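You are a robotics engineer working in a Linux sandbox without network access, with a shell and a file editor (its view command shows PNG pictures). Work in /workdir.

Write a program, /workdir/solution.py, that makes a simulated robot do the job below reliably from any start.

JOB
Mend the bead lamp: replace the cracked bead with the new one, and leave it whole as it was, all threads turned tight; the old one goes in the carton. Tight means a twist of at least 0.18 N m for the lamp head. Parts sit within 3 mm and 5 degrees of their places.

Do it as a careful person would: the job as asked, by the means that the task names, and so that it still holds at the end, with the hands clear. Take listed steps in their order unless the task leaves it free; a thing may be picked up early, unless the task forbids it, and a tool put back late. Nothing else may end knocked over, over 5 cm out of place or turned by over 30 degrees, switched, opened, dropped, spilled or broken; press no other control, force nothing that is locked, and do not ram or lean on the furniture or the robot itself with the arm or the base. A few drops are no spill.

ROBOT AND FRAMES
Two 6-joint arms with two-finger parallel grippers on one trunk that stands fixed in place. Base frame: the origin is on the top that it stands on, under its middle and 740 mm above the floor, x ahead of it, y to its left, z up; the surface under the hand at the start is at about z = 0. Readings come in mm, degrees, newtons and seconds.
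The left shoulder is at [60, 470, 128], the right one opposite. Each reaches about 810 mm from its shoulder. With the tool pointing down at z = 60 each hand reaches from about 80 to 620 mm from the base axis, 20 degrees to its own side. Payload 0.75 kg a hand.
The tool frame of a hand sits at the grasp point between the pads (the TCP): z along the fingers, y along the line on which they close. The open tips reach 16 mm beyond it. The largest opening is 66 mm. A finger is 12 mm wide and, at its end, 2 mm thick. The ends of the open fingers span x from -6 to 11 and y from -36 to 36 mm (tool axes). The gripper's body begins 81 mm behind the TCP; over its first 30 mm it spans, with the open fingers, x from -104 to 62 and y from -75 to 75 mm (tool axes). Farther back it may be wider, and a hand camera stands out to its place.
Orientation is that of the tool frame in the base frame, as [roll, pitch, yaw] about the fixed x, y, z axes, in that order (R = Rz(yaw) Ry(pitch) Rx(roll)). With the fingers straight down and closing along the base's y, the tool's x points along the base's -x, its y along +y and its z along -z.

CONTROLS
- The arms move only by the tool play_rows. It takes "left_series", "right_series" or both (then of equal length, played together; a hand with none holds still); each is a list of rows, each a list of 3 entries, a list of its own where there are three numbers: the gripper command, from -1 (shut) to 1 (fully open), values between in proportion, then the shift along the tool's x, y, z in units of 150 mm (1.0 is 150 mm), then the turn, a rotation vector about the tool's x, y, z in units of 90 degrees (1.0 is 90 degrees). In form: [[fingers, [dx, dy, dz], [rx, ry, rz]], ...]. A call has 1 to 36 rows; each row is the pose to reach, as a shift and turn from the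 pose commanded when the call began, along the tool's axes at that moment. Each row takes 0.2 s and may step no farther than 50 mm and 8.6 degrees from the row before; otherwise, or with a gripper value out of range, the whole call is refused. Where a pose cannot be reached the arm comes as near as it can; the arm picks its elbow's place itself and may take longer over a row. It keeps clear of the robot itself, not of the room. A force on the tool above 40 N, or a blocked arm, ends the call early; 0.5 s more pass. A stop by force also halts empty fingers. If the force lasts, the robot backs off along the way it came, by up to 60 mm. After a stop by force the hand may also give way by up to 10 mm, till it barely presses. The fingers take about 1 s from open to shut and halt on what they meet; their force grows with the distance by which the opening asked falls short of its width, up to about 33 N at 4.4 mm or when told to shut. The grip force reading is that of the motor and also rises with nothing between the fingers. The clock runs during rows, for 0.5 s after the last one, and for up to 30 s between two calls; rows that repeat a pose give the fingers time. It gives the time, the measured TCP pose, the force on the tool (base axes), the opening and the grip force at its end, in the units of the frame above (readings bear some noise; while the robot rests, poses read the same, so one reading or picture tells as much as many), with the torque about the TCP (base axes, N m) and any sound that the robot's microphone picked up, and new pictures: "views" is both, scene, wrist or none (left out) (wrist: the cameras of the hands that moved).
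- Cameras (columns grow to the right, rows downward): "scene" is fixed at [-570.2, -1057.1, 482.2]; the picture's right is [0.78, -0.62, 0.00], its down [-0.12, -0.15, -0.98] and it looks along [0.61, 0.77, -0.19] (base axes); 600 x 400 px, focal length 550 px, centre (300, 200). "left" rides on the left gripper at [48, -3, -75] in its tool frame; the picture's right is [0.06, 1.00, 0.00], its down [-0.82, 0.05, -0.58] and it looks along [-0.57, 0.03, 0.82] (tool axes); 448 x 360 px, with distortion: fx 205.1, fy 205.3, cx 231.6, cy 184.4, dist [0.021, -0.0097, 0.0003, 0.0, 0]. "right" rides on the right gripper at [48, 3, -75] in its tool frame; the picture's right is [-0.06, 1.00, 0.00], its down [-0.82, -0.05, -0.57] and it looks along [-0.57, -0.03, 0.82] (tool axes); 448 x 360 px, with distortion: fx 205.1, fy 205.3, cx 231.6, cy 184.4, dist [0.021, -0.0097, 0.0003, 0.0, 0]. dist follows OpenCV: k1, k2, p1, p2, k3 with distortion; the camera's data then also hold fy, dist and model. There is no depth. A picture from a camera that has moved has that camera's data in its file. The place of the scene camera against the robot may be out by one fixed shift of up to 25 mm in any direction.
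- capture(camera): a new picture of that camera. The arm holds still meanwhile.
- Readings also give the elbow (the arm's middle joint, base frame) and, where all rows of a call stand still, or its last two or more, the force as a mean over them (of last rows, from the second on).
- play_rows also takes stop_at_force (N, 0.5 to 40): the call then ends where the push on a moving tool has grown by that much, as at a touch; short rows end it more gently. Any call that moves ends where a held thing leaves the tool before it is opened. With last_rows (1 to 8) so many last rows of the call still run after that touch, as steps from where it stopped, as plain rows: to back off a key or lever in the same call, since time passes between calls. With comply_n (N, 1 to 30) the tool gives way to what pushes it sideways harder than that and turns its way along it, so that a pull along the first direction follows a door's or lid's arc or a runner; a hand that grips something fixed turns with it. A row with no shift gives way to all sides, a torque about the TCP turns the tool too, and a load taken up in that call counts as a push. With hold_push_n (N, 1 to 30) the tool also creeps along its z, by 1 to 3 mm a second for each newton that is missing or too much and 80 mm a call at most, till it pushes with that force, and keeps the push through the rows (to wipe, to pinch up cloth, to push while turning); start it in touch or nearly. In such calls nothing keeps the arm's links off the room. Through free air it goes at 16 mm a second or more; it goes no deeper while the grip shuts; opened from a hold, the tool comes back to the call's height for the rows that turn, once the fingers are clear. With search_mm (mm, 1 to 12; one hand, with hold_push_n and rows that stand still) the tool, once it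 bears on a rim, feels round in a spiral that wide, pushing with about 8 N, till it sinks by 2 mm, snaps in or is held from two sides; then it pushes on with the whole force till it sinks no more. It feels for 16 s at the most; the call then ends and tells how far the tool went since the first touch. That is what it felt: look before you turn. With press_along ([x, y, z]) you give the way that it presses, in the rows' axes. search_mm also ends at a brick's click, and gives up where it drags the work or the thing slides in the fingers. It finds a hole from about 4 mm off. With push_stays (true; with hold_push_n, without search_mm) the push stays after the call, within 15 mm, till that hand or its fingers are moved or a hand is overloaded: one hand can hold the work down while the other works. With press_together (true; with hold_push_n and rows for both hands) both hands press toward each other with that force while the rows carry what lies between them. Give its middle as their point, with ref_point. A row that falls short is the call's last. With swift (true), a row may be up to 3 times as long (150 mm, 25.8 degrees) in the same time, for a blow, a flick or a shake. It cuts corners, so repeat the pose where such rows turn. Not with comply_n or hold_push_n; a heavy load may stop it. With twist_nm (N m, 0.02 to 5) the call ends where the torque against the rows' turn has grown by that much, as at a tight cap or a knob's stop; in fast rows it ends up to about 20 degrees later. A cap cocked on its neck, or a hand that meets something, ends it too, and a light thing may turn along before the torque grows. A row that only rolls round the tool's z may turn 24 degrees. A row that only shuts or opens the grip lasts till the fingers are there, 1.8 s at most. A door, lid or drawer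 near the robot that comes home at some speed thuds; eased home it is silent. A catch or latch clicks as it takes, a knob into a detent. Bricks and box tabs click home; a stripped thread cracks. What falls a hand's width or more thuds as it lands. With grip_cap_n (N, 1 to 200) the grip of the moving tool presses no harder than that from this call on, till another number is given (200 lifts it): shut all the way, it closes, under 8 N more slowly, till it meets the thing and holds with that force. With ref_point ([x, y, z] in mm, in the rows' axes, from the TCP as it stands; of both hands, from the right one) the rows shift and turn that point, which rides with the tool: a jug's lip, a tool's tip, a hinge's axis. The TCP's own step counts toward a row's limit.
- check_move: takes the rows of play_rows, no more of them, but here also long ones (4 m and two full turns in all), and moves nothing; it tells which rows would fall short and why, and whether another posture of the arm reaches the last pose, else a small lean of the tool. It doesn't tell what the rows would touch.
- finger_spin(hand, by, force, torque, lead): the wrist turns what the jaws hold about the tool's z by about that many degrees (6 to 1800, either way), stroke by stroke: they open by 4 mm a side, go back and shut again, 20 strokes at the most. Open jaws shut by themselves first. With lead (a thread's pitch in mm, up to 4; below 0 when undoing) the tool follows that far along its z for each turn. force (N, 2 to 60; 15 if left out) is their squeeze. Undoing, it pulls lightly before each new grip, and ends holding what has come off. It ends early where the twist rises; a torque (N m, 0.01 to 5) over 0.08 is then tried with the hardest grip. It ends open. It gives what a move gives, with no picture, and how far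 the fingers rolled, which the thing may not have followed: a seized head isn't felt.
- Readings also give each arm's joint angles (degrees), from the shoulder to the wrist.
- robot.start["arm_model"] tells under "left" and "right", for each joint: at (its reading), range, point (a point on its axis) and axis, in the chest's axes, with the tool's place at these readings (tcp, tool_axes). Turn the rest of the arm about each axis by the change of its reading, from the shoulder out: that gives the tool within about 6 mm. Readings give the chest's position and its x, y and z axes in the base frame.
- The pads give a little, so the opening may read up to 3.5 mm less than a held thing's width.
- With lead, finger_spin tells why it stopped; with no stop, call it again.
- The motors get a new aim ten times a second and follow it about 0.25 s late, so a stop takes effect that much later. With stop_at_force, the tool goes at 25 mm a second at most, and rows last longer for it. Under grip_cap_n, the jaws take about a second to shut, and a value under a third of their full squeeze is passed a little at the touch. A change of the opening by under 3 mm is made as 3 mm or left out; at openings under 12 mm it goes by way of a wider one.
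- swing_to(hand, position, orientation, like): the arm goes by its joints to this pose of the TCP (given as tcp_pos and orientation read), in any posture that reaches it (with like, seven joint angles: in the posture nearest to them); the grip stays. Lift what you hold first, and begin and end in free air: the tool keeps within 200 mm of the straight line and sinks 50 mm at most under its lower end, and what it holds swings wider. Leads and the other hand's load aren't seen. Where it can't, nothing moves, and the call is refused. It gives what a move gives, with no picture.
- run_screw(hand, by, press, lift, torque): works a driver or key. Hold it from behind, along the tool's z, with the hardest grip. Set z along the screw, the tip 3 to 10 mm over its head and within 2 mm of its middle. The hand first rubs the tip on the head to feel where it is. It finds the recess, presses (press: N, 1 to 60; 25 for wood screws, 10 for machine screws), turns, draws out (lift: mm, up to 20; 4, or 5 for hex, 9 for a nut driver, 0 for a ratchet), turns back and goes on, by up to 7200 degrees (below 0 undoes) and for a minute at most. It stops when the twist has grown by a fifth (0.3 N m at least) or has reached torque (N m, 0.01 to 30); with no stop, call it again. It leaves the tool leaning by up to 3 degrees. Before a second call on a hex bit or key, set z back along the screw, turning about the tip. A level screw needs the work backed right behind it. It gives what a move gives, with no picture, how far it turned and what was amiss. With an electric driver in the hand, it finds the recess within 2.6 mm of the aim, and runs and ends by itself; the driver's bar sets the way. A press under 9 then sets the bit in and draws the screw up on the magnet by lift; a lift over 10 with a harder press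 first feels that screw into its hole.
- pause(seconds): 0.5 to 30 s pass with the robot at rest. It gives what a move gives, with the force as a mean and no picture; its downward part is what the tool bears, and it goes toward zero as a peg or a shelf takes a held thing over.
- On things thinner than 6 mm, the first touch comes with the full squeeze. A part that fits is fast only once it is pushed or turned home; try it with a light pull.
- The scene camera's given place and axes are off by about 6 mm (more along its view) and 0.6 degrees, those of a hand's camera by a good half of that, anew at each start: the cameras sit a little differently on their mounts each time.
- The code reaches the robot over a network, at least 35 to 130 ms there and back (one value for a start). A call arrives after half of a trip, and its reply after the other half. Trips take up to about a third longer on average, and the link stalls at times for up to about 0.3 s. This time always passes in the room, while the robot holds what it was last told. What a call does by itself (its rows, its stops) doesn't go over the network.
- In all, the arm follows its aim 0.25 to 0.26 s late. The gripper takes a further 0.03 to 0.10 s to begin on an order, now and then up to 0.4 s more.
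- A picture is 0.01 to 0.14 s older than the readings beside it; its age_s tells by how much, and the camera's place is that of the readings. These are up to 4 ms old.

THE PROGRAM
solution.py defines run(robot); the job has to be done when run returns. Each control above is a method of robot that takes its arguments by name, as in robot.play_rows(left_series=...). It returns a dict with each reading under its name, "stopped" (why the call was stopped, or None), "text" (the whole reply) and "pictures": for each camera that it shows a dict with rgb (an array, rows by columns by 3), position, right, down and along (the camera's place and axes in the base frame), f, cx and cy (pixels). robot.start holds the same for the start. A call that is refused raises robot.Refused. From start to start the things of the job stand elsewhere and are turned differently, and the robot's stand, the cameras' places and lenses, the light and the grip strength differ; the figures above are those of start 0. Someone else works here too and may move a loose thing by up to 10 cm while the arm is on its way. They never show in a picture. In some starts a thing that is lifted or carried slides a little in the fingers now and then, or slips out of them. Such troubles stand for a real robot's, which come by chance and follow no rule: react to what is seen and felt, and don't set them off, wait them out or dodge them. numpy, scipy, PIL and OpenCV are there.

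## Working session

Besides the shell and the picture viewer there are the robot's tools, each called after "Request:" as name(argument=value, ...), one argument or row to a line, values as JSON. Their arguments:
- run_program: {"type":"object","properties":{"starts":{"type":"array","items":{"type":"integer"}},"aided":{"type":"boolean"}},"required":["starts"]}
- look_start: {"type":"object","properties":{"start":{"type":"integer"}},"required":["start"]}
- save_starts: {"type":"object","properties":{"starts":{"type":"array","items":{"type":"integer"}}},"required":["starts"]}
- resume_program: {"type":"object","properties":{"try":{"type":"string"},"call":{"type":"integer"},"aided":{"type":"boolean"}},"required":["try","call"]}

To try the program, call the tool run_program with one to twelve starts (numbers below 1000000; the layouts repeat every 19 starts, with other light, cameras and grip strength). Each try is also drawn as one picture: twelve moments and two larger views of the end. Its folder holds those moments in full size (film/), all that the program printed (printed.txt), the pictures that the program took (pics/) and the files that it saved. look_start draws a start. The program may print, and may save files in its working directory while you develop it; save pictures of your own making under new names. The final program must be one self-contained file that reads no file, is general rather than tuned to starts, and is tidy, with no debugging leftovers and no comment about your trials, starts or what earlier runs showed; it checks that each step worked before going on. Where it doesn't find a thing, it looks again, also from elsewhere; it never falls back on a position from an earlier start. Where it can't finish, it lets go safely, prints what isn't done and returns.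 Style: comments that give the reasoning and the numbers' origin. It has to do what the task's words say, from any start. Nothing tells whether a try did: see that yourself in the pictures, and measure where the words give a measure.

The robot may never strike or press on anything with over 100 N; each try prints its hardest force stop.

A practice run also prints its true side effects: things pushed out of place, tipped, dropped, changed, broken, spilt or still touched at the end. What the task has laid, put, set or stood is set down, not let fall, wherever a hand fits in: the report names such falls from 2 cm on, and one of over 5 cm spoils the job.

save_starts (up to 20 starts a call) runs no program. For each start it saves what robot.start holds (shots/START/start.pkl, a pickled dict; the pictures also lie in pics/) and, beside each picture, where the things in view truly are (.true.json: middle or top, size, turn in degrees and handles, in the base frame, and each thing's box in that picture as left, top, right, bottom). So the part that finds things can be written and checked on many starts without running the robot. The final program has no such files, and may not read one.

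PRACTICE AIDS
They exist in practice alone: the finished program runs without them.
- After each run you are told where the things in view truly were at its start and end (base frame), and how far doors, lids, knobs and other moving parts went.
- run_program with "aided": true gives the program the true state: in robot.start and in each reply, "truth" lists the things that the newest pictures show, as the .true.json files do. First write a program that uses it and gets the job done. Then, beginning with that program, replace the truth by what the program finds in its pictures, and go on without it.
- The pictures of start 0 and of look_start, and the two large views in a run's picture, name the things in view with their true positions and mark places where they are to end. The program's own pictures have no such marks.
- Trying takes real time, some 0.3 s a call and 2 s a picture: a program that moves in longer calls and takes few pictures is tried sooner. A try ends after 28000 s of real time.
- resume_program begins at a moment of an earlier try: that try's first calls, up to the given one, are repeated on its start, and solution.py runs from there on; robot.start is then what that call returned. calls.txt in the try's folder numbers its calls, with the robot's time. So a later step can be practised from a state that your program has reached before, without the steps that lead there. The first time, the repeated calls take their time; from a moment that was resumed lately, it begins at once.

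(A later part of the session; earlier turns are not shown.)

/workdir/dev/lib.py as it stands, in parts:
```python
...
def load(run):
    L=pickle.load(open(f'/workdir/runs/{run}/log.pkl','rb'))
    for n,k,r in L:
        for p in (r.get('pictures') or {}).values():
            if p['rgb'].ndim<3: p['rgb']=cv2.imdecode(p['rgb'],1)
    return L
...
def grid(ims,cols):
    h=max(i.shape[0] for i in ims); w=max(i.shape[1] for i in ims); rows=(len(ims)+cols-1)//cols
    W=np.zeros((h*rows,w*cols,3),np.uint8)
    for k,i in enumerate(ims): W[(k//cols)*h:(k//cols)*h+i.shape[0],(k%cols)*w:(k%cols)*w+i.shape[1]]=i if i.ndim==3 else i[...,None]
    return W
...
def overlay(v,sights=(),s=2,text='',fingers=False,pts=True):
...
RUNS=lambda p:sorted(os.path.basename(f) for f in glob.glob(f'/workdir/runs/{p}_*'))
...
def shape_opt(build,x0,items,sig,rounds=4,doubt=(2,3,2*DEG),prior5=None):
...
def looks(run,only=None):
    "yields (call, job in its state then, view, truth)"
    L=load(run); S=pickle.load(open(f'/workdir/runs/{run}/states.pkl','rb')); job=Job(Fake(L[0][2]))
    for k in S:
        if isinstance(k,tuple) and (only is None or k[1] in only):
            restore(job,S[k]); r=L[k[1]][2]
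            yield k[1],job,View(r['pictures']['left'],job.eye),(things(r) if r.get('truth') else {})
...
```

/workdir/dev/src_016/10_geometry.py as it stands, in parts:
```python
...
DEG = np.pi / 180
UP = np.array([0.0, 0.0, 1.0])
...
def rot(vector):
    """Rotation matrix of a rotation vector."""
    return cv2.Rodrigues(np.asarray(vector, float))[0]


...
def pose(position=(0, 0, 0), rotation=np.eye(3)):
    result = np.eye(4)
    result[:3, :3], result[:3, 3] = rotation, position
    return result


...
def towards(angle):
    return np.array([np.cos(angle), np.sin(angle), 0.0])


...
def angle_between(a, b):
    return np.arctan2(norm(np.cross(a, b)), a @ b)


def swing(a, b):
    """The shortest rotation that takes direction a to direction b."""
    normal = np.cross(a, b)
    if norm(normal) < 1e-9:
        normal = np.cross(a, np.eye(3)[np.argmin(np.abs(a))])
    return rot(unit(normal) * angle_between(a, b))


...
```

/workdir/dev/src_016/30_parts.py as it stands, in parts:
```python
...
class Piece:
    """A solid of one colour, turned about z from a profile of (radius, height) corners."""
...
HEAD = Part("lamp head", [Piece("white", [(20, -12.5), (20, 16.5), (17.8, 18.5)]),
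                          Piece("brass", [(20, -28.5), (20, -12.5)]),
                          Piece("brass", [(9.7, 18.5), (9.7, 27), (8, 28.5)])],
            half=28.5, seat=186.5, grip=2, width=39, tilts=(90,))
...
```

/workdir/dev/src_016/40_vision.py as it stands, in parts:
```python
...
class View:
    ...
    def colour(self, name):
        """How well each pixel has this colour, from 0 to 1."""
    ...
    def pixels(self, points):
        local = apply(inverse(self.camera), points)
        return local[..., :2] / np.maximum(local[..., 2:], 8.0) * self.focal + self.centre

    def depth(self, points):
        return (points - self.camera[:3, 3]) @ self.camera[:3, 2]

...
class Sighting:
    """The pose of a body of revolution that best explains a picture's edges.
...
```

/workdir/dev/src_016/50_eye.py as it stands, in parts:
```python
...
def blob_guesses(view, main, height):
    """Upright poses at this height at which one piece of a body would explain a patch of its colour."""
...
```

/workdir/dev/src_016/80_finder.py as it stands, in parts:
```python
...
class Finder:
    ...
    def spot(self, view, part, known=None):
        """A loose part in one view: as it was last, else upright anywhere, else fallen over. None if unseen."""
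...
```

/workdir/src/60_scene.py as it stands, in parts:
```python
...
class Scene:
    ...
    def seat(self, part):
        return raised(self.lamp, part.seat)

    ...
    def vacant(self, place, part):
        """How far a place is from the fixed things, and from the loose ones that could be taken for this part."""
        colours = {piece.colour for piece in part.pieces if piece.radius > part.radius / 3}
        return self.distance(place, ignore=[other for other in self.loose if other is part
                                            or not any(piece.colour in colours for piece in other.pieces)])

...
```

```bash
cd /workdir && grep -n "spot " runs/018_start84/trace.txt | sed -n 1,40p | cut -c1-200; cat > /tmp/a.py <<'E'
exec(open('/workdir/dev/lib.py').read())
ims=[]
for n,job,v,T in looks('018_start84',only=[89,91,93,95,101,126]):
    t=T.get('lamp head')
    print(n, t and (t.get('centre'),t.get('tilt')))
    t0=time.time(); s=job.finder.spot(v,HEAD,None); print('  ->',s and (s.match,s.count,s.pose[:3,3]),time.time()-t0)
    ims.append(overlay(v,[s] if s else [],s=1,text=str(n)))
cv2.imwrite('/tmp/a.png',grid(ims,3))
E
python3 /tmp/a.py
```

```text
30:[18 35]    spot . new bead -> None [246.0, 508.0, 23.0] t180
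31:[18 35]    spot . new bead -> S(0.94 n34 [243.2, 513.1, 17.9] ax[-0.003, -0.051, 0.999]) [246.0, 508.0, 23.0] t180
32:[18 35]    spot . new bead -> S(0.83 n36 [243.4, 516.0, 20.2] ax[-0.011, -0.046, 0.999]) [246.0, 508.0, 23.0] t180
33:[18 35]    spot . new bead -> None [246.0, 508.0, 23.0] t180
34:[18 35]    spot . new bead -> None [246.0, 508.0, 23.0] t180
35:[18 35]    spot . new bead -> None [246.0, 508.0, 23.0] t180
36:[18 35]    spot . new bead -> None [246.0, 508.0, 23.0] t180
37:[18 35]    spot . new bead -> None [246.0, 508.0, 23.0] t180
38:[18 35]    spot . new bead -> None [246.0, 508.0, 23.0] t180
63:[33 61]    spot . shade [236.4, 616.7, 36.0] -> S(1.00 n151 [244.2, 541.0, 40.8] ax[0.036, 0.082, 0.996]) [245.0, 537.0, 42.0] t5
126:[89 164]    spot . lamp head [192.0, 114.8, 28.5] -> None -
128:[91 168]    spot . lamp head [192.0, 114.8, 28.5] -> None -
130:[93 171]    spot . lamp head [192.0, 114.8, 28.5] -> None -
132:[95 174]    spot . lamp head [192.0, 114.8, 28.5] -> None [34.0, 231.0, 20.0] t90
134:[97 178]    spot . lamp head [192.0, 114.8, 28.5] -> None -
136:[101 186]    spot . lamp head [192.0, 114.8, 28.5] -> None -
138:[103 191]    spot . lamp head [192.0, 114.8, 28.5] -> None -
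140:[105 194]    spot . lamp head [192.0, 114.8, 28.5] -> None -
142:[107 197]    spot . lamp head [192.0, 114.8, 28.5] -> None -
144:[109 200]    spot . lamp head [192.0, 114.8, 28.5] -> None -
146:[111 204]    spot . lamp head [192.0, 114.8, 28.5] -> None -
148:[113 206]    spot . lamp head [192.0, 114.8, 28.5] -> None -
150:[115 209]    spot . lamp head [192.0, 114.8, 28.5] -> None -
158:[120 222]    spot . lamp head [192.0, 114.8, 28.5] -> None -
160:[122 225]    spot . lamp head [192.0, 114.8, 28.5] -> None -
162:[124 228]    spot . lamp head [192.0, 114.8, 28.5] -> None -
164:[126 231]    spot . lamp head [192.0, 114.8, 28.5] -> S(0.63 n49 [38.9, 240.3, 28.2] ax[0.185, -0.982, 0.035]) [34.0, 231.0, 20.0] t90
166:[128 235]    spot . lamp head [192.0, 114.8, 28.5] -> S(0.69 n112 [37.7, 231.0, 21.6] ax[-0.173, 0.984, -0.036]) [34.0, 231.0, 20.0] t90
245:[192 347]    spot . shade [244.2, 541.0, 40.8] -> S(0.97 n186 [244.7, 541.7, 40.3] ax[0.031, 0.076, 0.997]) [245.0, 537.0, 42.0] t5
265:[213 375]    spot . new bead [243.2, 513.1, 17.9] -> S(0.95 n79 [242.2, 505.1, 21.3] ax[-0.019, -0.015, 1.0]) [242.0, 501.0, 23.0] t180
281:[223 387]    spot . new bead [241.5, 503.7, 23.0] -> S(0.89 n83 [218.5, 547.3, 25.1] ax[0.54, -0.841, -0.033]) [219.0, 543.0, 26.0] t83
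286:[225 388]    spot . new bead [218.5, 547.3, 25.1] -> S(0.95 n75 [218.6, 546.9, 21.5] ax[0.51, -0.855, 0.096]) [219.0, 543.0, 26.0] t83
308:[240 412]    spot . new bead [218.0, 548.7, 23.0] -> S(0.99 n80 [210.2, 545.6, 23.0] ax[0.532, -0.839, 0.11]) [211.0, 541.0, 26.0] t83
313:[242 413]    spot . new bead [210.2, 545.6, 23.0] -> S(0.99 n75 [210.7, 545.3, 21.6] ax[0.551, -0.828, 0.104]) [211.0, 541.0, 26.0] t83
334:[260 445]    spot . new bead [221.4, 604.0, 23.0] -> None [95.0, 610.0, 26.0] t83
336:[262 448]    spot . new bead [221.4, 604.0, 23.0] -> S(1.00 n47 [92.0, 612.9, 23.0] ax[0.982, -0.187, 0.003]) [95.0, 610.0, 26.0] t83
338:[264 450]    spot . new bead [221.4, 604.0, 23.0] -> S(0.88 n78 [92.9, 612.4, 26.3] ax[0.979, -0.169, 0.116]) [95.0, 610.0, 26.0] t83
343:[266 451]    spot . new bead [92.9, 612.4, 26.3] -> S(0.92 n77 [92.4, 611.8, 26.5] ax[0.975, -0.197, 0.103]) [95.0, 610.0, 26.0] t83
354:[280 472]    spot . new bead [94.4, 612.5, 26.0] -> S(0.87 n76 [92.0, 612.0, 26.5] ax[0.977, -0.193, 0.091]) [95.0, 610.0, 26.0] t83
365:[294 492]    spot . new bead [94.4, 612.5, 26.1] -> S(0.88 n76 [92.2, 612.3, 26.3] ax[0.979, -0.182, 0.093]) [95.0, 610.0, 26.0] t83
89 None
  -> None 0.9030141830444336
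91 None
  -> None 1.1367628574371338
93 None
  -> None 1.156470775604248
95 ([34.0, 231.0, 20.0], 90)
  -> None 1.1137642860412598
101 None
  -> None 1.4843294620513916
126 ([34.0, 231.0, 20.0], 90)
  -> (np.float64(0.6326530612244898), np.int64(49), array([ 38.9 , 240.25,  28.18])) 1.2680094242095947
```

View /tmp/a.png

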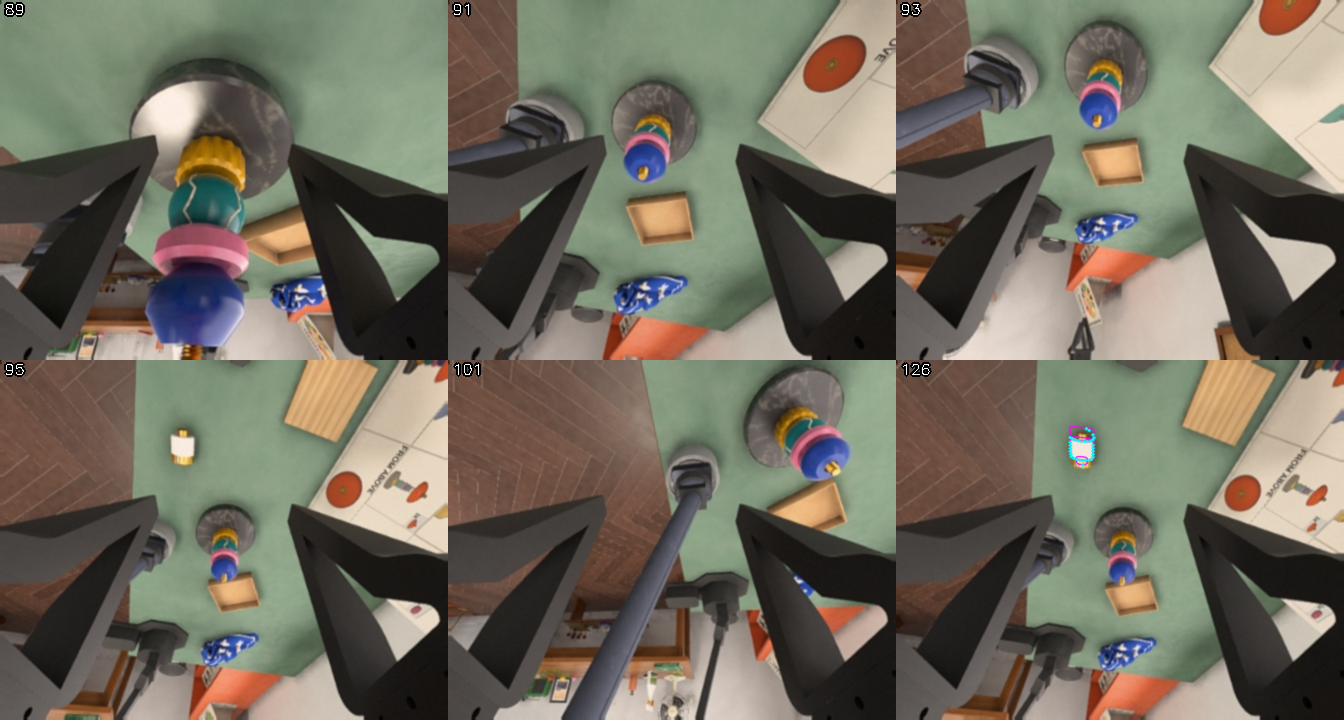

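```bash
cd /workdir && cat > /tmp/a.py <<'E'
exec(open('/workdir/dev/lib.py').read())
ims=[]
for n,job,v,T in looks('018_start84',only=[95,126,128]):
    part=HEAD
    cues = [piece for piece in part.pieces if piece.radius > part.radius / 3]
    for piece in cues:
        for g in blob_guesses(v,piece,part.half+4):
            vac=job.scene.vacant(g[:3,3],part)
            if vac>-25:
                R=[(Sighting(v,part.pieces,pose(g[:3,3],rot(90*DEG*towards(t*DEG))),(10,10,8*DEG))) for t in range(0,360,30)]
                print(n,piece.colour,piece.radius,g[:3,3],round(vac),np.round([r.match for r in R],2))
    ims.append(cv2.resize(np.dstack([v.colour('white'),v.colour('table'),v.colour('brass')])*255,None,fx=2,fy=2,interpolation=0).astype(np.uint8))
    ims.append(overlay(v,[],s=2))
    uv=v.pixels(np.array([37.7,231,21.6])).astype(int); print(v.hsv[uv[1]-1:uv[1]+2,uv[0]-6:uv[0]+7:3].reshape(-1,3).T)
cv2.imwrite('/tmp/a.png',grid([ims[0],ims[1],ims[4],ims[5]],2))
E
python3 /tmp/a.py
```

```text
95 white 20.0 [ 41.33 238.02  32.5 ] 133 [0.55 0.41 0.41 0.31 0.31 0.42 0.46 0.42 0.42 0.36 0.29 0.51]
95 white 20.0 [45.18 21.92 32.5 ] 0 [0.31 0.38 0.   0.22 0.32 0.32 0.29 0.2  0.   0.24 0.   0.  ]
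95 white 20.0 [221.3   59.65  32.5 ] 2 [0.3  0.   0.   0.4  0.24 0.24 0.15 0.35 0.37 0.39 0.34 0.  ]
95 brass 20.0 [169.57  68.09  32.5 ] -24 [0.39 0.28 0.48 0.44 0.49 0.41 0.48 0.49 0.36 0.62 0.46 0.48]
95 brass 9.7 [ 57.56 222.07  32.5 ] 116 [0.   0.19 0.   0.32 0.   0.   0.27 0.   0.14 0.28 0.17 0.  ]
[[39.39 33.82 33.18 29.3  29.83 40.16 29.92 32.86 30.19 29.4  41.34 25.6  30.99 27.   28.08]
 [ 0.05  0.03  0.04  0.03  0.03  0.05  0.03  0.04  0.03  0.03  0.05  0.03  0.04  0.03  0.03]
 [ 0.94  0.94  0.94  0.94  0.94  0.94  0.94  0.94  0.94  0.94  0.94  0.94  0.95  0.94  0.94]]
126 white 20.0 [ 41.12 237.59  32.5 ] 133 [0.58 0.45 0.42 0.31 0.33 0.3  0.4  0.44 0.39 0.33 0.27 0.47]
126 white 20.0 [44.02 21.85 32.5 ] -1 [0.   0.4  0.32 0.31 0.26 0.24 0.27 0.2  0.   0.33 0.   0.  ]
126 white 20.0 [323.35 227.43  32.5 ] 15 [0.   0.   0.   0.   0.   0.   0.   0.   0.   0.   0.   0.33]
126 brass 20.0 [169.33  67.69  32.5 ] -23 [0.41 0.41 0.34 0.34 0.43 0.43 0.44 0.44 0.54 0.64 0.42 0.59]
126 brass 9.7 [ 40.95 262.92  32.5 ] 108 [0.   0.   0.17 0.   0.   0.   0.23 0.   0.   0.   0.   0.  ]
126 brass 9.7 [329.46 453.07  32.5 ] 10 [0. 0. 0. 0. 0. 0. 0. 0. 0. 0. 0. 0.]
126 brass 9.7 [ 58.23 222.34  32.5 ] 116 [0.   0.   0.   0.25 0.25 0.   0.18 0.   0.16 0.26 0.   0.  ]
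[[40.09 34.61 30.82 29.87 32.08 39.12 33.6  31.55 28.95 30.63 38.24 31.65 33.84 27.67 26.19]
 [ 0.05  0.04  0.04  0.04  0.04  0.05  0.03  0.04  0.04  0.04  0.05  0.03  0.04  0.04  0.04]
 [ 0.92  0.92  0.92  0.92  0.92  0.92  0.92  0.92  0.92  0.92  0.92  0.92  0.92  0.93  0.92]]
128 white 20.0 [ 38.7  236.22  32.5 ] 135 [0.55 0.3  0.16 0.31 0.25 0.19 0.68 0.73 0.2  0.3  0.23 0.16]
128 white 20.0 [25.58 27.09 32.5 ] -13 [0.22 0.16 0.28 0.23 0.   0.18 0.28 0.18 0.   0.16 0.17 0.3 ]
128 white 20.0 [143.65  36.77  32.5 ] 2 [0.   0.38 0.   0.29 0.   0.   0.   0.   0.   0.   0.   0.  ]
128 brass 9.7 [ 36.45 259.24  32.5 ] 112 [0.   0.   0.   0.09 0.   0.   0.25 0.07 0.   0.07 0.07 0.06]
[[41.23 41.64 41.74 39.15 35.45 41.41 45.33 39.9  40.59 37.2  42.26 44.79 38.67 41.11 38.79]
 [ 0.05  0.05  0.06  0.05  0.05  0.05  0.05  0.06  0.05  0.05  0.05  0.05  0.06  0.05  0.05]
 [ 0.96  0.96  0.95  0.96  0.96  0.96  0.96  0.95  0.96  0.96  0.96  0.96  0.96  0.96  0.96]]
```

View /tmp/a.png

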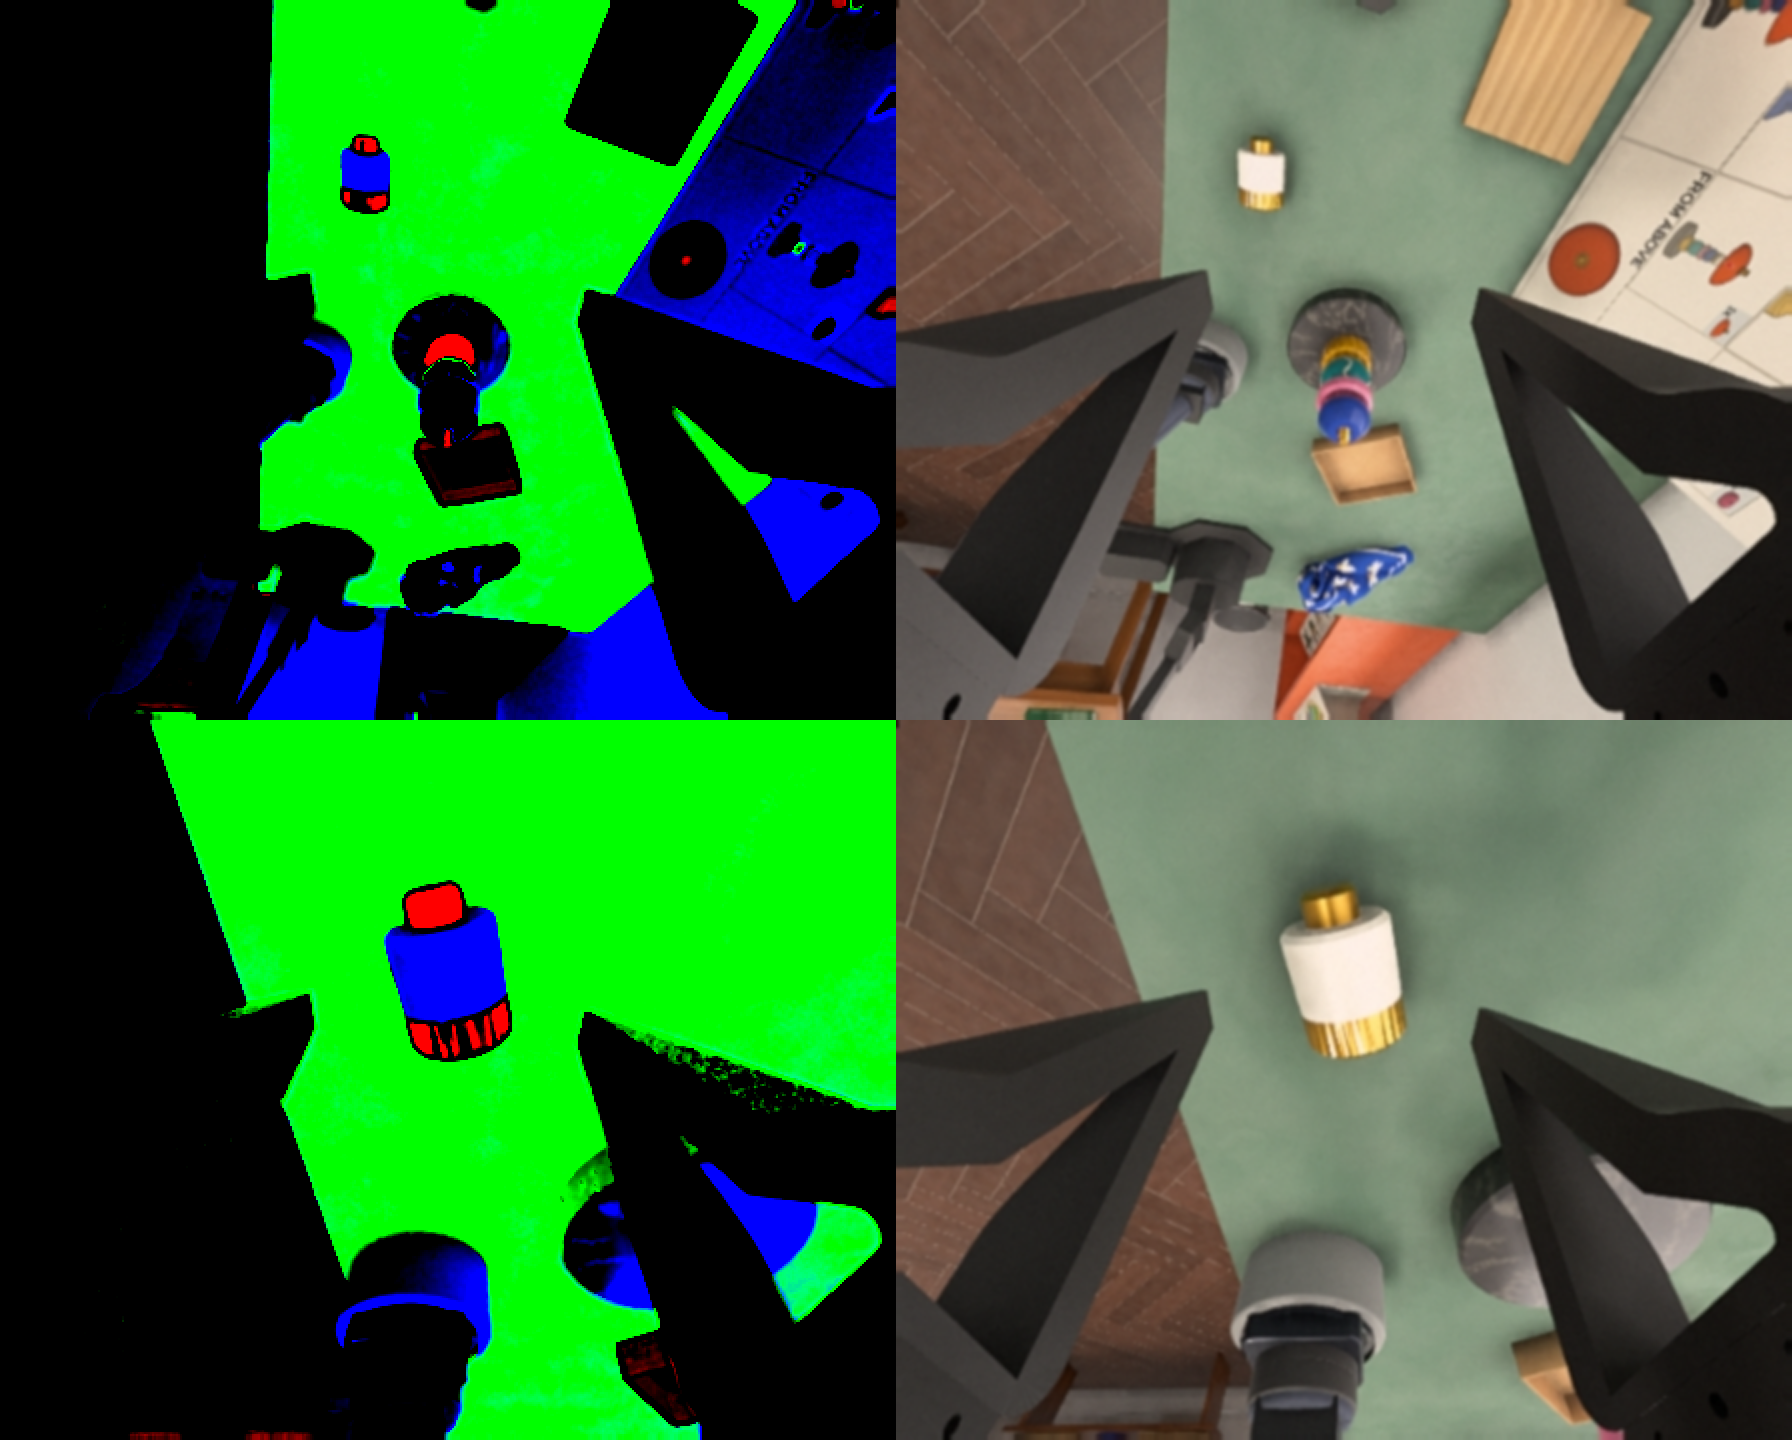

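```bash
cd /workdir && cat > /tmp/a.py <<'E'
exec(open('/workdir/dev/lib.py').read())
ims=[]
for n,job,v,T in looks('018_start84',only=[95,128]):
    part=HEAD
    G=pose([37.7,231,21.6],swing(UP,np.array([-.173,.984,0])))
    s=Sighting(v,part.pieces,G,(4,4,10*DEG)); print(s.match,s.count,s.pose[:3,3],s.pose[:3,2])
    uv=v.pixels(G[:3,3]).astype(int); k=16 if n==95 else 7; r=400//k
    im=overlay(v,[s],s=k); ims.append(im[(uv[1]-r)*k:(uv[1]+r)*k,(uv[0]-r)*k:(uv[0]+r)*k])
cv2.imwrite('/tmp/a.png',grid(ims,2))
E
python3 /tmp/a.py
```

```text
0.6730769230769231 52 [ 39.13 230.18  21.55] [-0.19  0.97 -0.11]
0.6696428571428571 112 [ 37.68 231.05  21.73] [-0.17  0.98 -0.04]
```

View /tmp/a.png

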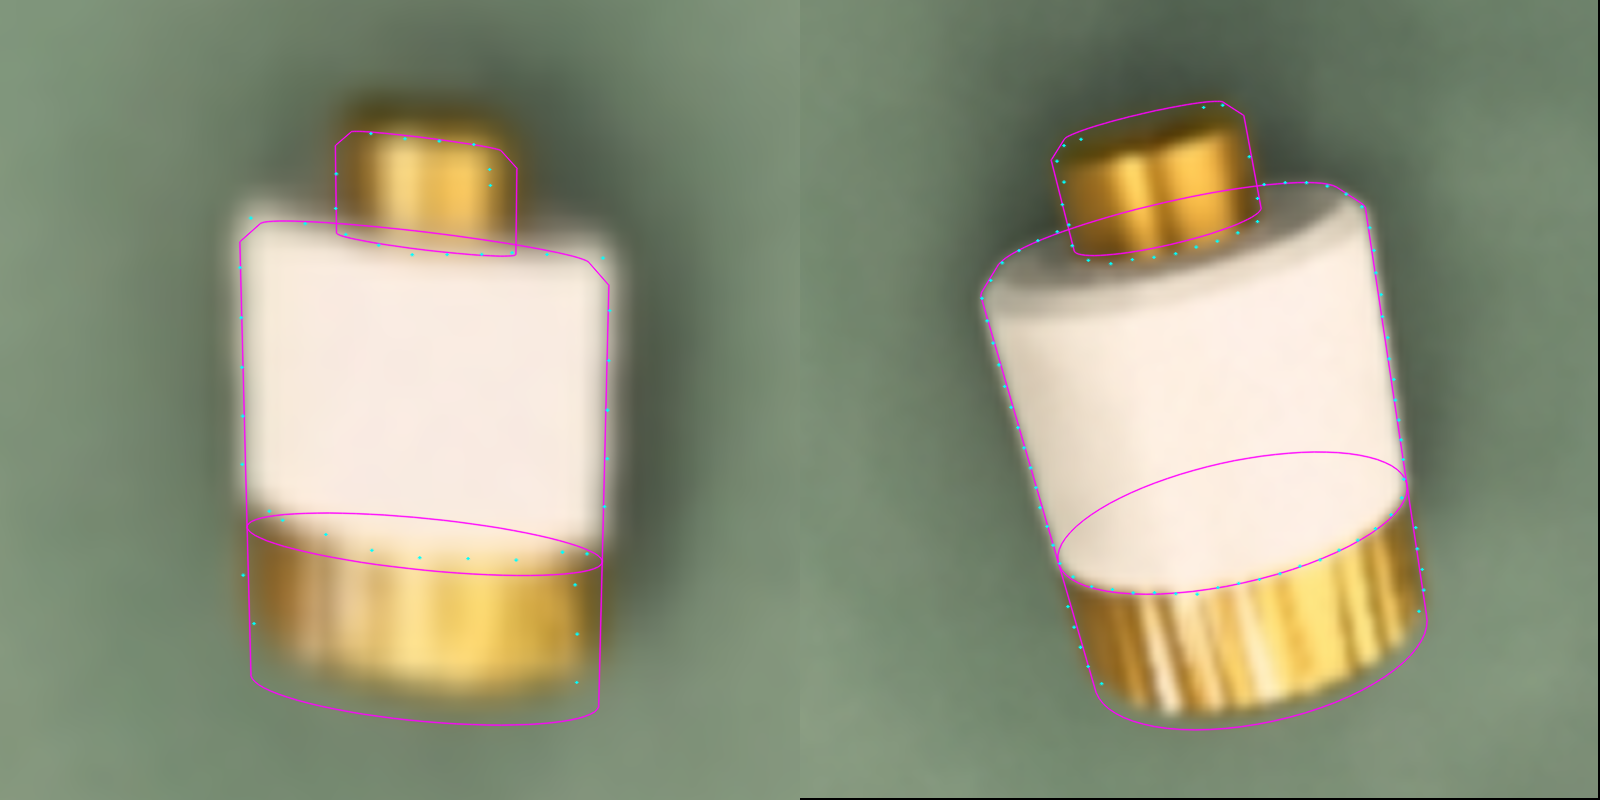

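```bash
cd /workdir && cat > /tmp/a.py <<'E'
exec(open('/workdir/dev/lib.py').read())
items=[]
for run in RUNS('018')+RUNS('017')+RUNS('016'):
    try: tr=open(f'/workdir/runs/{run}/trace.txt').read()
    except: continue
    import re
    ns=[int(m.group(1)) for m in re.finditer(r'\[(\d+) \d+\]\s+(?:spot|track) \. lamp head .*t(?:8[5-9]|9[0-5])\n',tr)]
    if not ns: continue
    for n,job,v,T in looks(run,only=ns):
        t=T['lamp head']
        s=job.finder.spot(v,HEAD,job.scene.loose.get(HEAD))
        print(run,n,t['centre'],t.get('size'),s and (round(s.match,2),s.count,s.pose[:3,3],s.pose[:3,2],round(v.depth(s.pose[:3,3]))))
        if s: items.append([v,s.pose,run])
for it in items: it[0].eye=None
pickle.dump(items,open('/tmp/lying.pkl','wb'))
E
python3 /tmp/a.py
```

```text
018_start77 100 [277.0, 262.0, 20.0] [40.0, 40.0, 57.0] (np.float64(0.96), np.int64(95), array([277.53, 257.48,  17.67]), array([ 0.99, -0.15,  0.01]), 171)
018_start80 95 [283.0, 570.0, 20.0] [40.0, 40.0, 57.0] (np.float64(0.92), np.int64(80), array([293.48, 572.96,  18.6 ]), array([0.98, 0.17, 0.  ]), 187)
018_start84 95 [34.0, 231.0, 20.0] [40.0, 40.0, 57.0] None
018_start84 126 [34.0, 231.0, 20.0] [40.0, 40.0, 57.0] (np.float64(0.63), np.int64(49), array([ 38.9 , 240.25,  28.18]), array([ 0.19, -0.98,  0.03]), 366)
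018_start84 128 [34.0, 231.0, 20.0] [40.0, 40.0, 57.0] (np.float64(0.69), np.int64(112), array([ 37.66, 231.  ,  21.59]), array([-0.17,  0.98, -0.04]), 155)
018_start87 274 [343.0, 305.0, 20.0] [40.0, 40.0, 57.0] (np.float64(0.91), np.int64(75), array([351.46, 311.43,  18.83]), array([0.93, 0.37, 0.01]), 181)
018_start87 276 [343.0, 305.0, 20.0] [40.0, 40.0, 57.0] (np.float64(0.85), np.int64(115), array([351.04, 310.98,  18.26]), array([0.93, 0.36, 0.  ]), 148)
018_start87 278 [343.0, 305.0, 20.0] [40.0, 40.0, 57.0] (np.float64(0.88), np.int64(135), array([350.52, 311.22,  21.99]), array([0.93, 0.37, 0.07]), 129)
018_start87 280 [343.0, 305.0, 20.0] [40.0, 40.0, 57.0] (np.float64(0.86), np.int64(200), array([350.6 , 311.78,  21.97]), array([0.93, 0.37, 0.05]), 88)
018_start87 289 [386.0, 418.0, 20.0] [40.0, 40.0, 57.0] (np.float64(0.84), np.int64(102), array([391.2 , 425.59,  21.45]), array([ 0.16, -0.99, -0.03]), 157)
018_start87 291 [386.0, 418.0, 20.0] [40.0, 40.0, 57.0] None
018_start87 294 [386.0, 418.0, 20.0] [40.0, 40.0, 57.0] None
018_start87 297 [386.0, 418.0, 20.0] [40.0, 40.0, 57.0] None
018_start87 300 [386.0, 418.0, 20.0] [40.0, 40.0, 57.0] None
018_start88 102 [309.0, 205.0, 20.0] [40.0, 40.0, 57.0] (np.float64(0.84), np.int64(118), array([292.56, 187.75,  17.56]), array([ 0.78,  0.62, -0.01]), 147)
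016_start63 96 [93.0, 276.0, 20.0] [40.0, 40.0, 57.0] None
016_start63 98 [93.0, 276.0, 20.0] [40.0, 40.0, 57.0] (np.float64(0.72), np.int64(54), array([ 89.42, 274.08,  28.51]), array([ 0.58, -0.81, -0.06]), 353)
016_start63 100 [93.0, 276.0, 20.0] [40.0, 40.0, 57.0] (np.float64(0.83), np.int64(106), array([ 88.72, 269.52,  20.44]), array([ 0.59, -0.81, -0.02]), 156)
016_start63 294 [93.0, 276.0, 20.0] [40.0, 40.0, 57.0] (np.float64(0.77), np.int64(111), array([ 90.1 , 267.58,  16.53]), array([ 0.59, -0.81,  0.05]), 152)
016_start63 296 [93.0, 276.0, 20.0] [40.0, 40.0, 57.0] (np.float64(0.95), np.int64(128), array([ 88.72, 270.66,  20.85]), array([ 0.58, -0.81,  0.03]), 133)
016_start63 298 [93.0, 276.0, 20.0] [40.0, 40.0, 57.0] (np.float64(0.89), np.int64(195), array([ 87.96, 270.75,  20.95]), array([ 0.58, -0.81,  0.01]), 88)
016_start63 309 [83.0, 289.0, 20.0] [40.0, 40.0, 57.0] (np.float64(0.9), np.int64(135), array([ 79.77, 284.17,  21.21]), array([0.99, 0.12, 0.05]), 131)
016_start63 311 [83.0, 289.0, 20.0] [40.0, 40.0, 57.0] (np.float64(0.8), np.int64(115), array([ 79.77, 282.17,  18.49]), array([0.99, 0.12, 0.01]), 152)
016_start63 313 [83.0, 289.0, 20.0] [40.0, 40.0, 57.0] (np.float64(0.79), np.int64(135), array([ 80.24, 284.38,  18.96]), array([0.99, 0.14, 0.09]), 131)
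016_start63 315 [83.0, 289.0, 20.0] [40.0, 40.0, 57.0] (np.float64(0.73), np.int64(197), array([ 80.63, 283.63,  18.55]), array([0.98, 0.15, 0.1 ]), 90)
```

```bash
cd /workdir && cat > /tmp/a.py <<'E'
exec(open('/workdir/dev/lib.py').read())
items=[it for it in pickle.load(open('/tmp/lying.pkl','rb')) if it[0].depth(it[1][:3,3])<200]
def build(x,key,v):
    return [Piece("white", [(x[0], x[1]), (x[0], 16.5), (17.8, 18.5)]),
            Piece("brass", [(x[2]-x[5], x[3]),(x[2],x[3]+x[5]), (x[2], x[1])]),
            Piece("brass", [(9.7, 18.5), (9.7, x[4]-1.5), (8, x[4])])]
x=shape_opt(build,[20,-12.5,20,-28.5,28.5,1.5],items,[.01,2,1,2,2,1],rounds=6,doubt=(3,3,4*DEG))
ims=[]
for v,T,k in items[:18]:
    s=Sighting(v,build(x,0,0),T,(3,3,4*DEG)); s0=Sighting(v,HEAD.pieces,T,(3,3,4*DEG)); print(k,round(s0.match,2),round(s.match,2))
    uv=v.pixels(T[:3,3]).astype(int); kk=int(round(v.depth(T[:3,3])/50)); r=150//kk
    im=overlay(v,[s],s=kk); ims.append(im[max(0,uv[1]-r)*kk:(uv[1]+r)*kk,max(0,uv[0]-r)*kk:(uv[0]+r)*kk])
cv2.imwrite('/tmp/a.png',grid(ims,6))
E
python3 /tmp/a.py
```

```text
0 med|r| 0.235 match 0.877 [ 20.   -11.99  19.97 -27.63  28.82   1.69]
1 med|r| 0.166 match 0.939 [ 20.   -11.68  20.02 -27.23  29.03   1.85]
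2 med|r| 0.140 match 0.949 [ 20.   -11.62  20.06 -27.17  29.16   1.92]
3 med|r| 0.133 match 0.945 [ 20.   -11.6   20.1  -27.15  29.25   1.98]
4 med|r| 0.129 match 0.944 [ 20.   -11.6   20.11 -27.14  29.31   2.02]
5 med|r| 0.131 match 0.943 [ 20.   -11.59  20.13 -27.15  29.33   2.06]
sd [0.01 0.1  0.06 0.18 0.07 0.22]
018_start77 0.95 0.98
018_start80 0.9 0.92
018_start84 0.71 0.9
018_start87 0.95 0.95
018_start87 0.83 0.92
018_start87 0.84 0.96
018_start87 0.88 0.96
018_start87 0.85 0.96
018_start88 0.93 0.94
016_start63 0.8 0.87
016_start63 0.66 0.85
016_start63 0.95 0.95
016_start63 0.9 0.97
016_start63 0.88 0.99
016_start63 0.84 0.97
016_start63 0.74 0.98
016_start63 0.72 0.94
```

View /tmp/a.png

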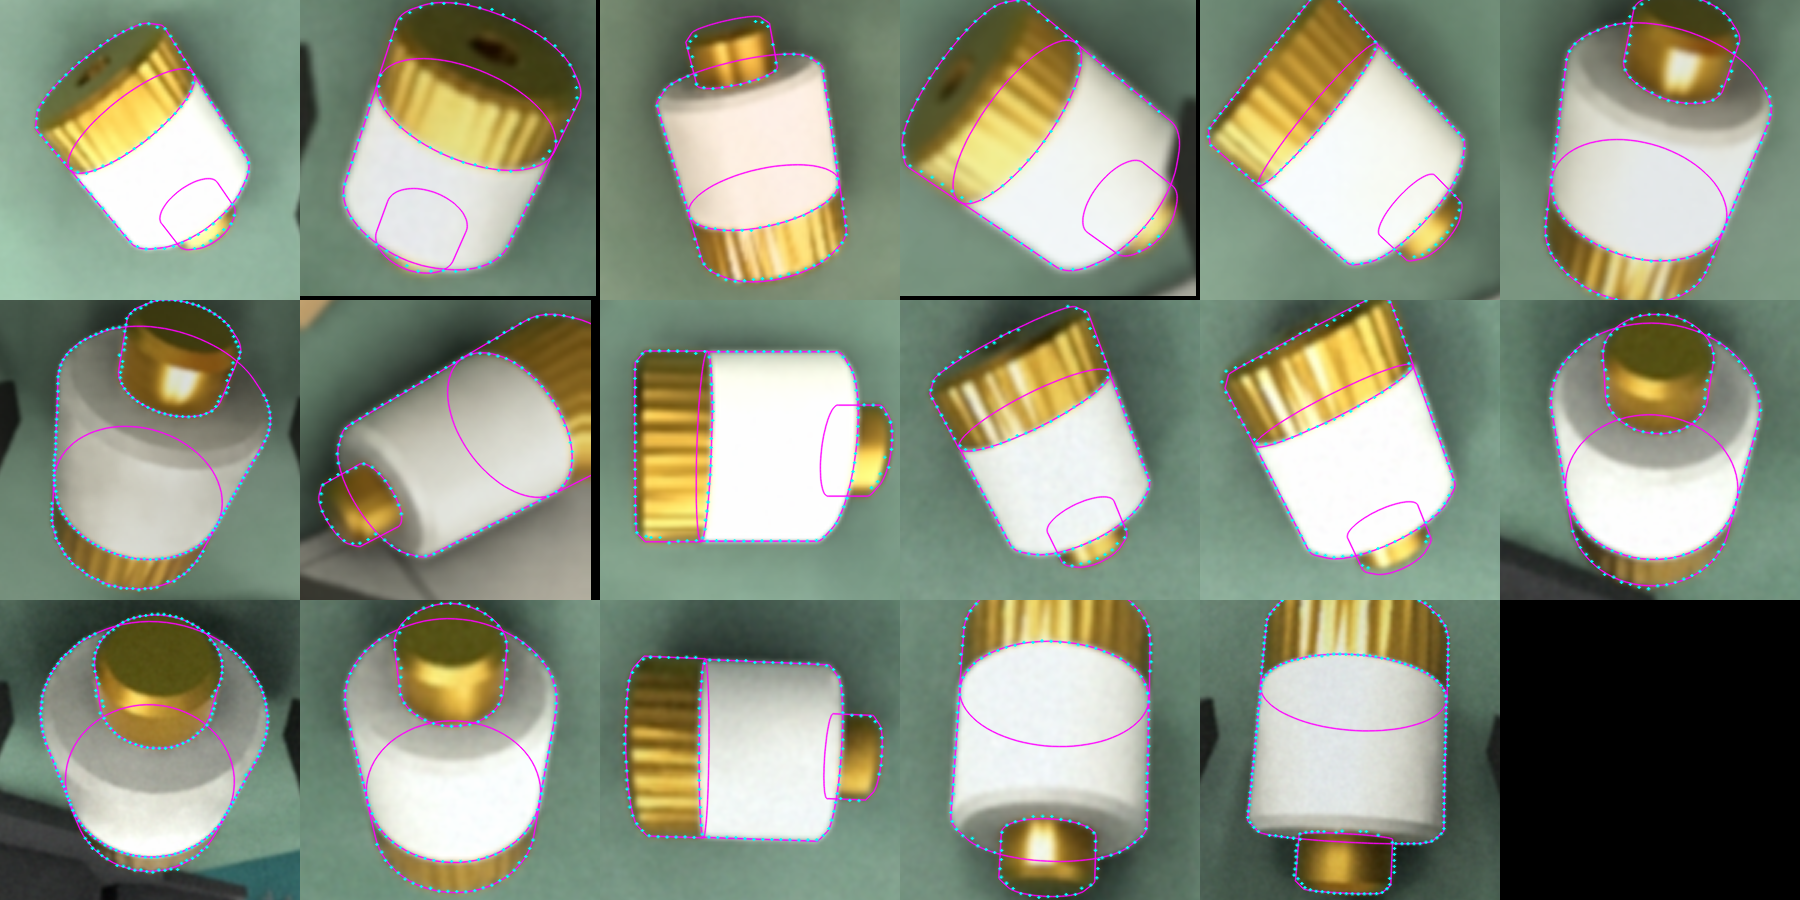

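```bash
cd /workdir && cat > /tmp/a.py <<'E'
exec(open('/workdir/dev/lib.py').read())
import re
NEW=[Piece("white", [(20, -12.5), (20, 15.5), (17.8, 17.5)]),
     Piece("brass", [(18, -28.5), (20, -26.5), (20, -12.5)]),
     Piece("brass", [(9.7, 17.5), (9.7, 27), (8, 28.5)])]
rows=[]
for run in RUNS('017')[:8]:
    tr=open(f'/workdir/runs/{run}/trace.txt').read()
    ms=list(re.finditer(r'\[(\d+) \d+\]\s+(spot|track|seated) \. lamp head .*t[0-5]\n',tr))
    kind={int(m.group(1)):m.group(2) for m in ms}
    for n,job,v,T in looks(run,only=list(kind)):
        if 'lamp head' not in T: continue
        t=T['lamp head']
        g=job.scene.seat(HEAD) if kind[n]=='seated' else job.scene.loose.get(HEAD)
        if g is None: continue
        g=g.copy(); g[2,3]=t['centre'][2]
        a=Sighting(v,HEAD.pieces,g,(4,4,3*DEG)); b=Sighting(v,NEW,g,(4,4,3*DEG))
        rows.append([kind[n]=='seated',a.match,b.match,a.pose[2,3]-t['centre'][2],b.pose[2,3]-t['centre'][2],*(b.pose-a.pose)[:2,3], angle_between(a.pose[:3,2],UP)/DEG, angle_between(b.pose[:3,2],UP)/DEG])
R=np.array(rows,float)
for k in (0,1): print(k,(R[:,0]==k).sum(),np.mean(R[R[:,0]==k],0),np.std(R[R[:,0]==k],0))
E
python3 /tmp/a.py
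```

```text
0 24 [ 0.    0.96  0.98 -0.91  0.1  -0.09  0.11  0.49  0.21] [0.   0.05 0.02 0.82 0.84 0.04 0.05 0.2  0.1 ]
1 88 [ 1.    0.89  0.98 -0.33  0.64  0.07 -0.12  0.63  0.23] [0.   0.03 0.01 0.31 0.31 0.06 0.08 0.14 0.09]
```

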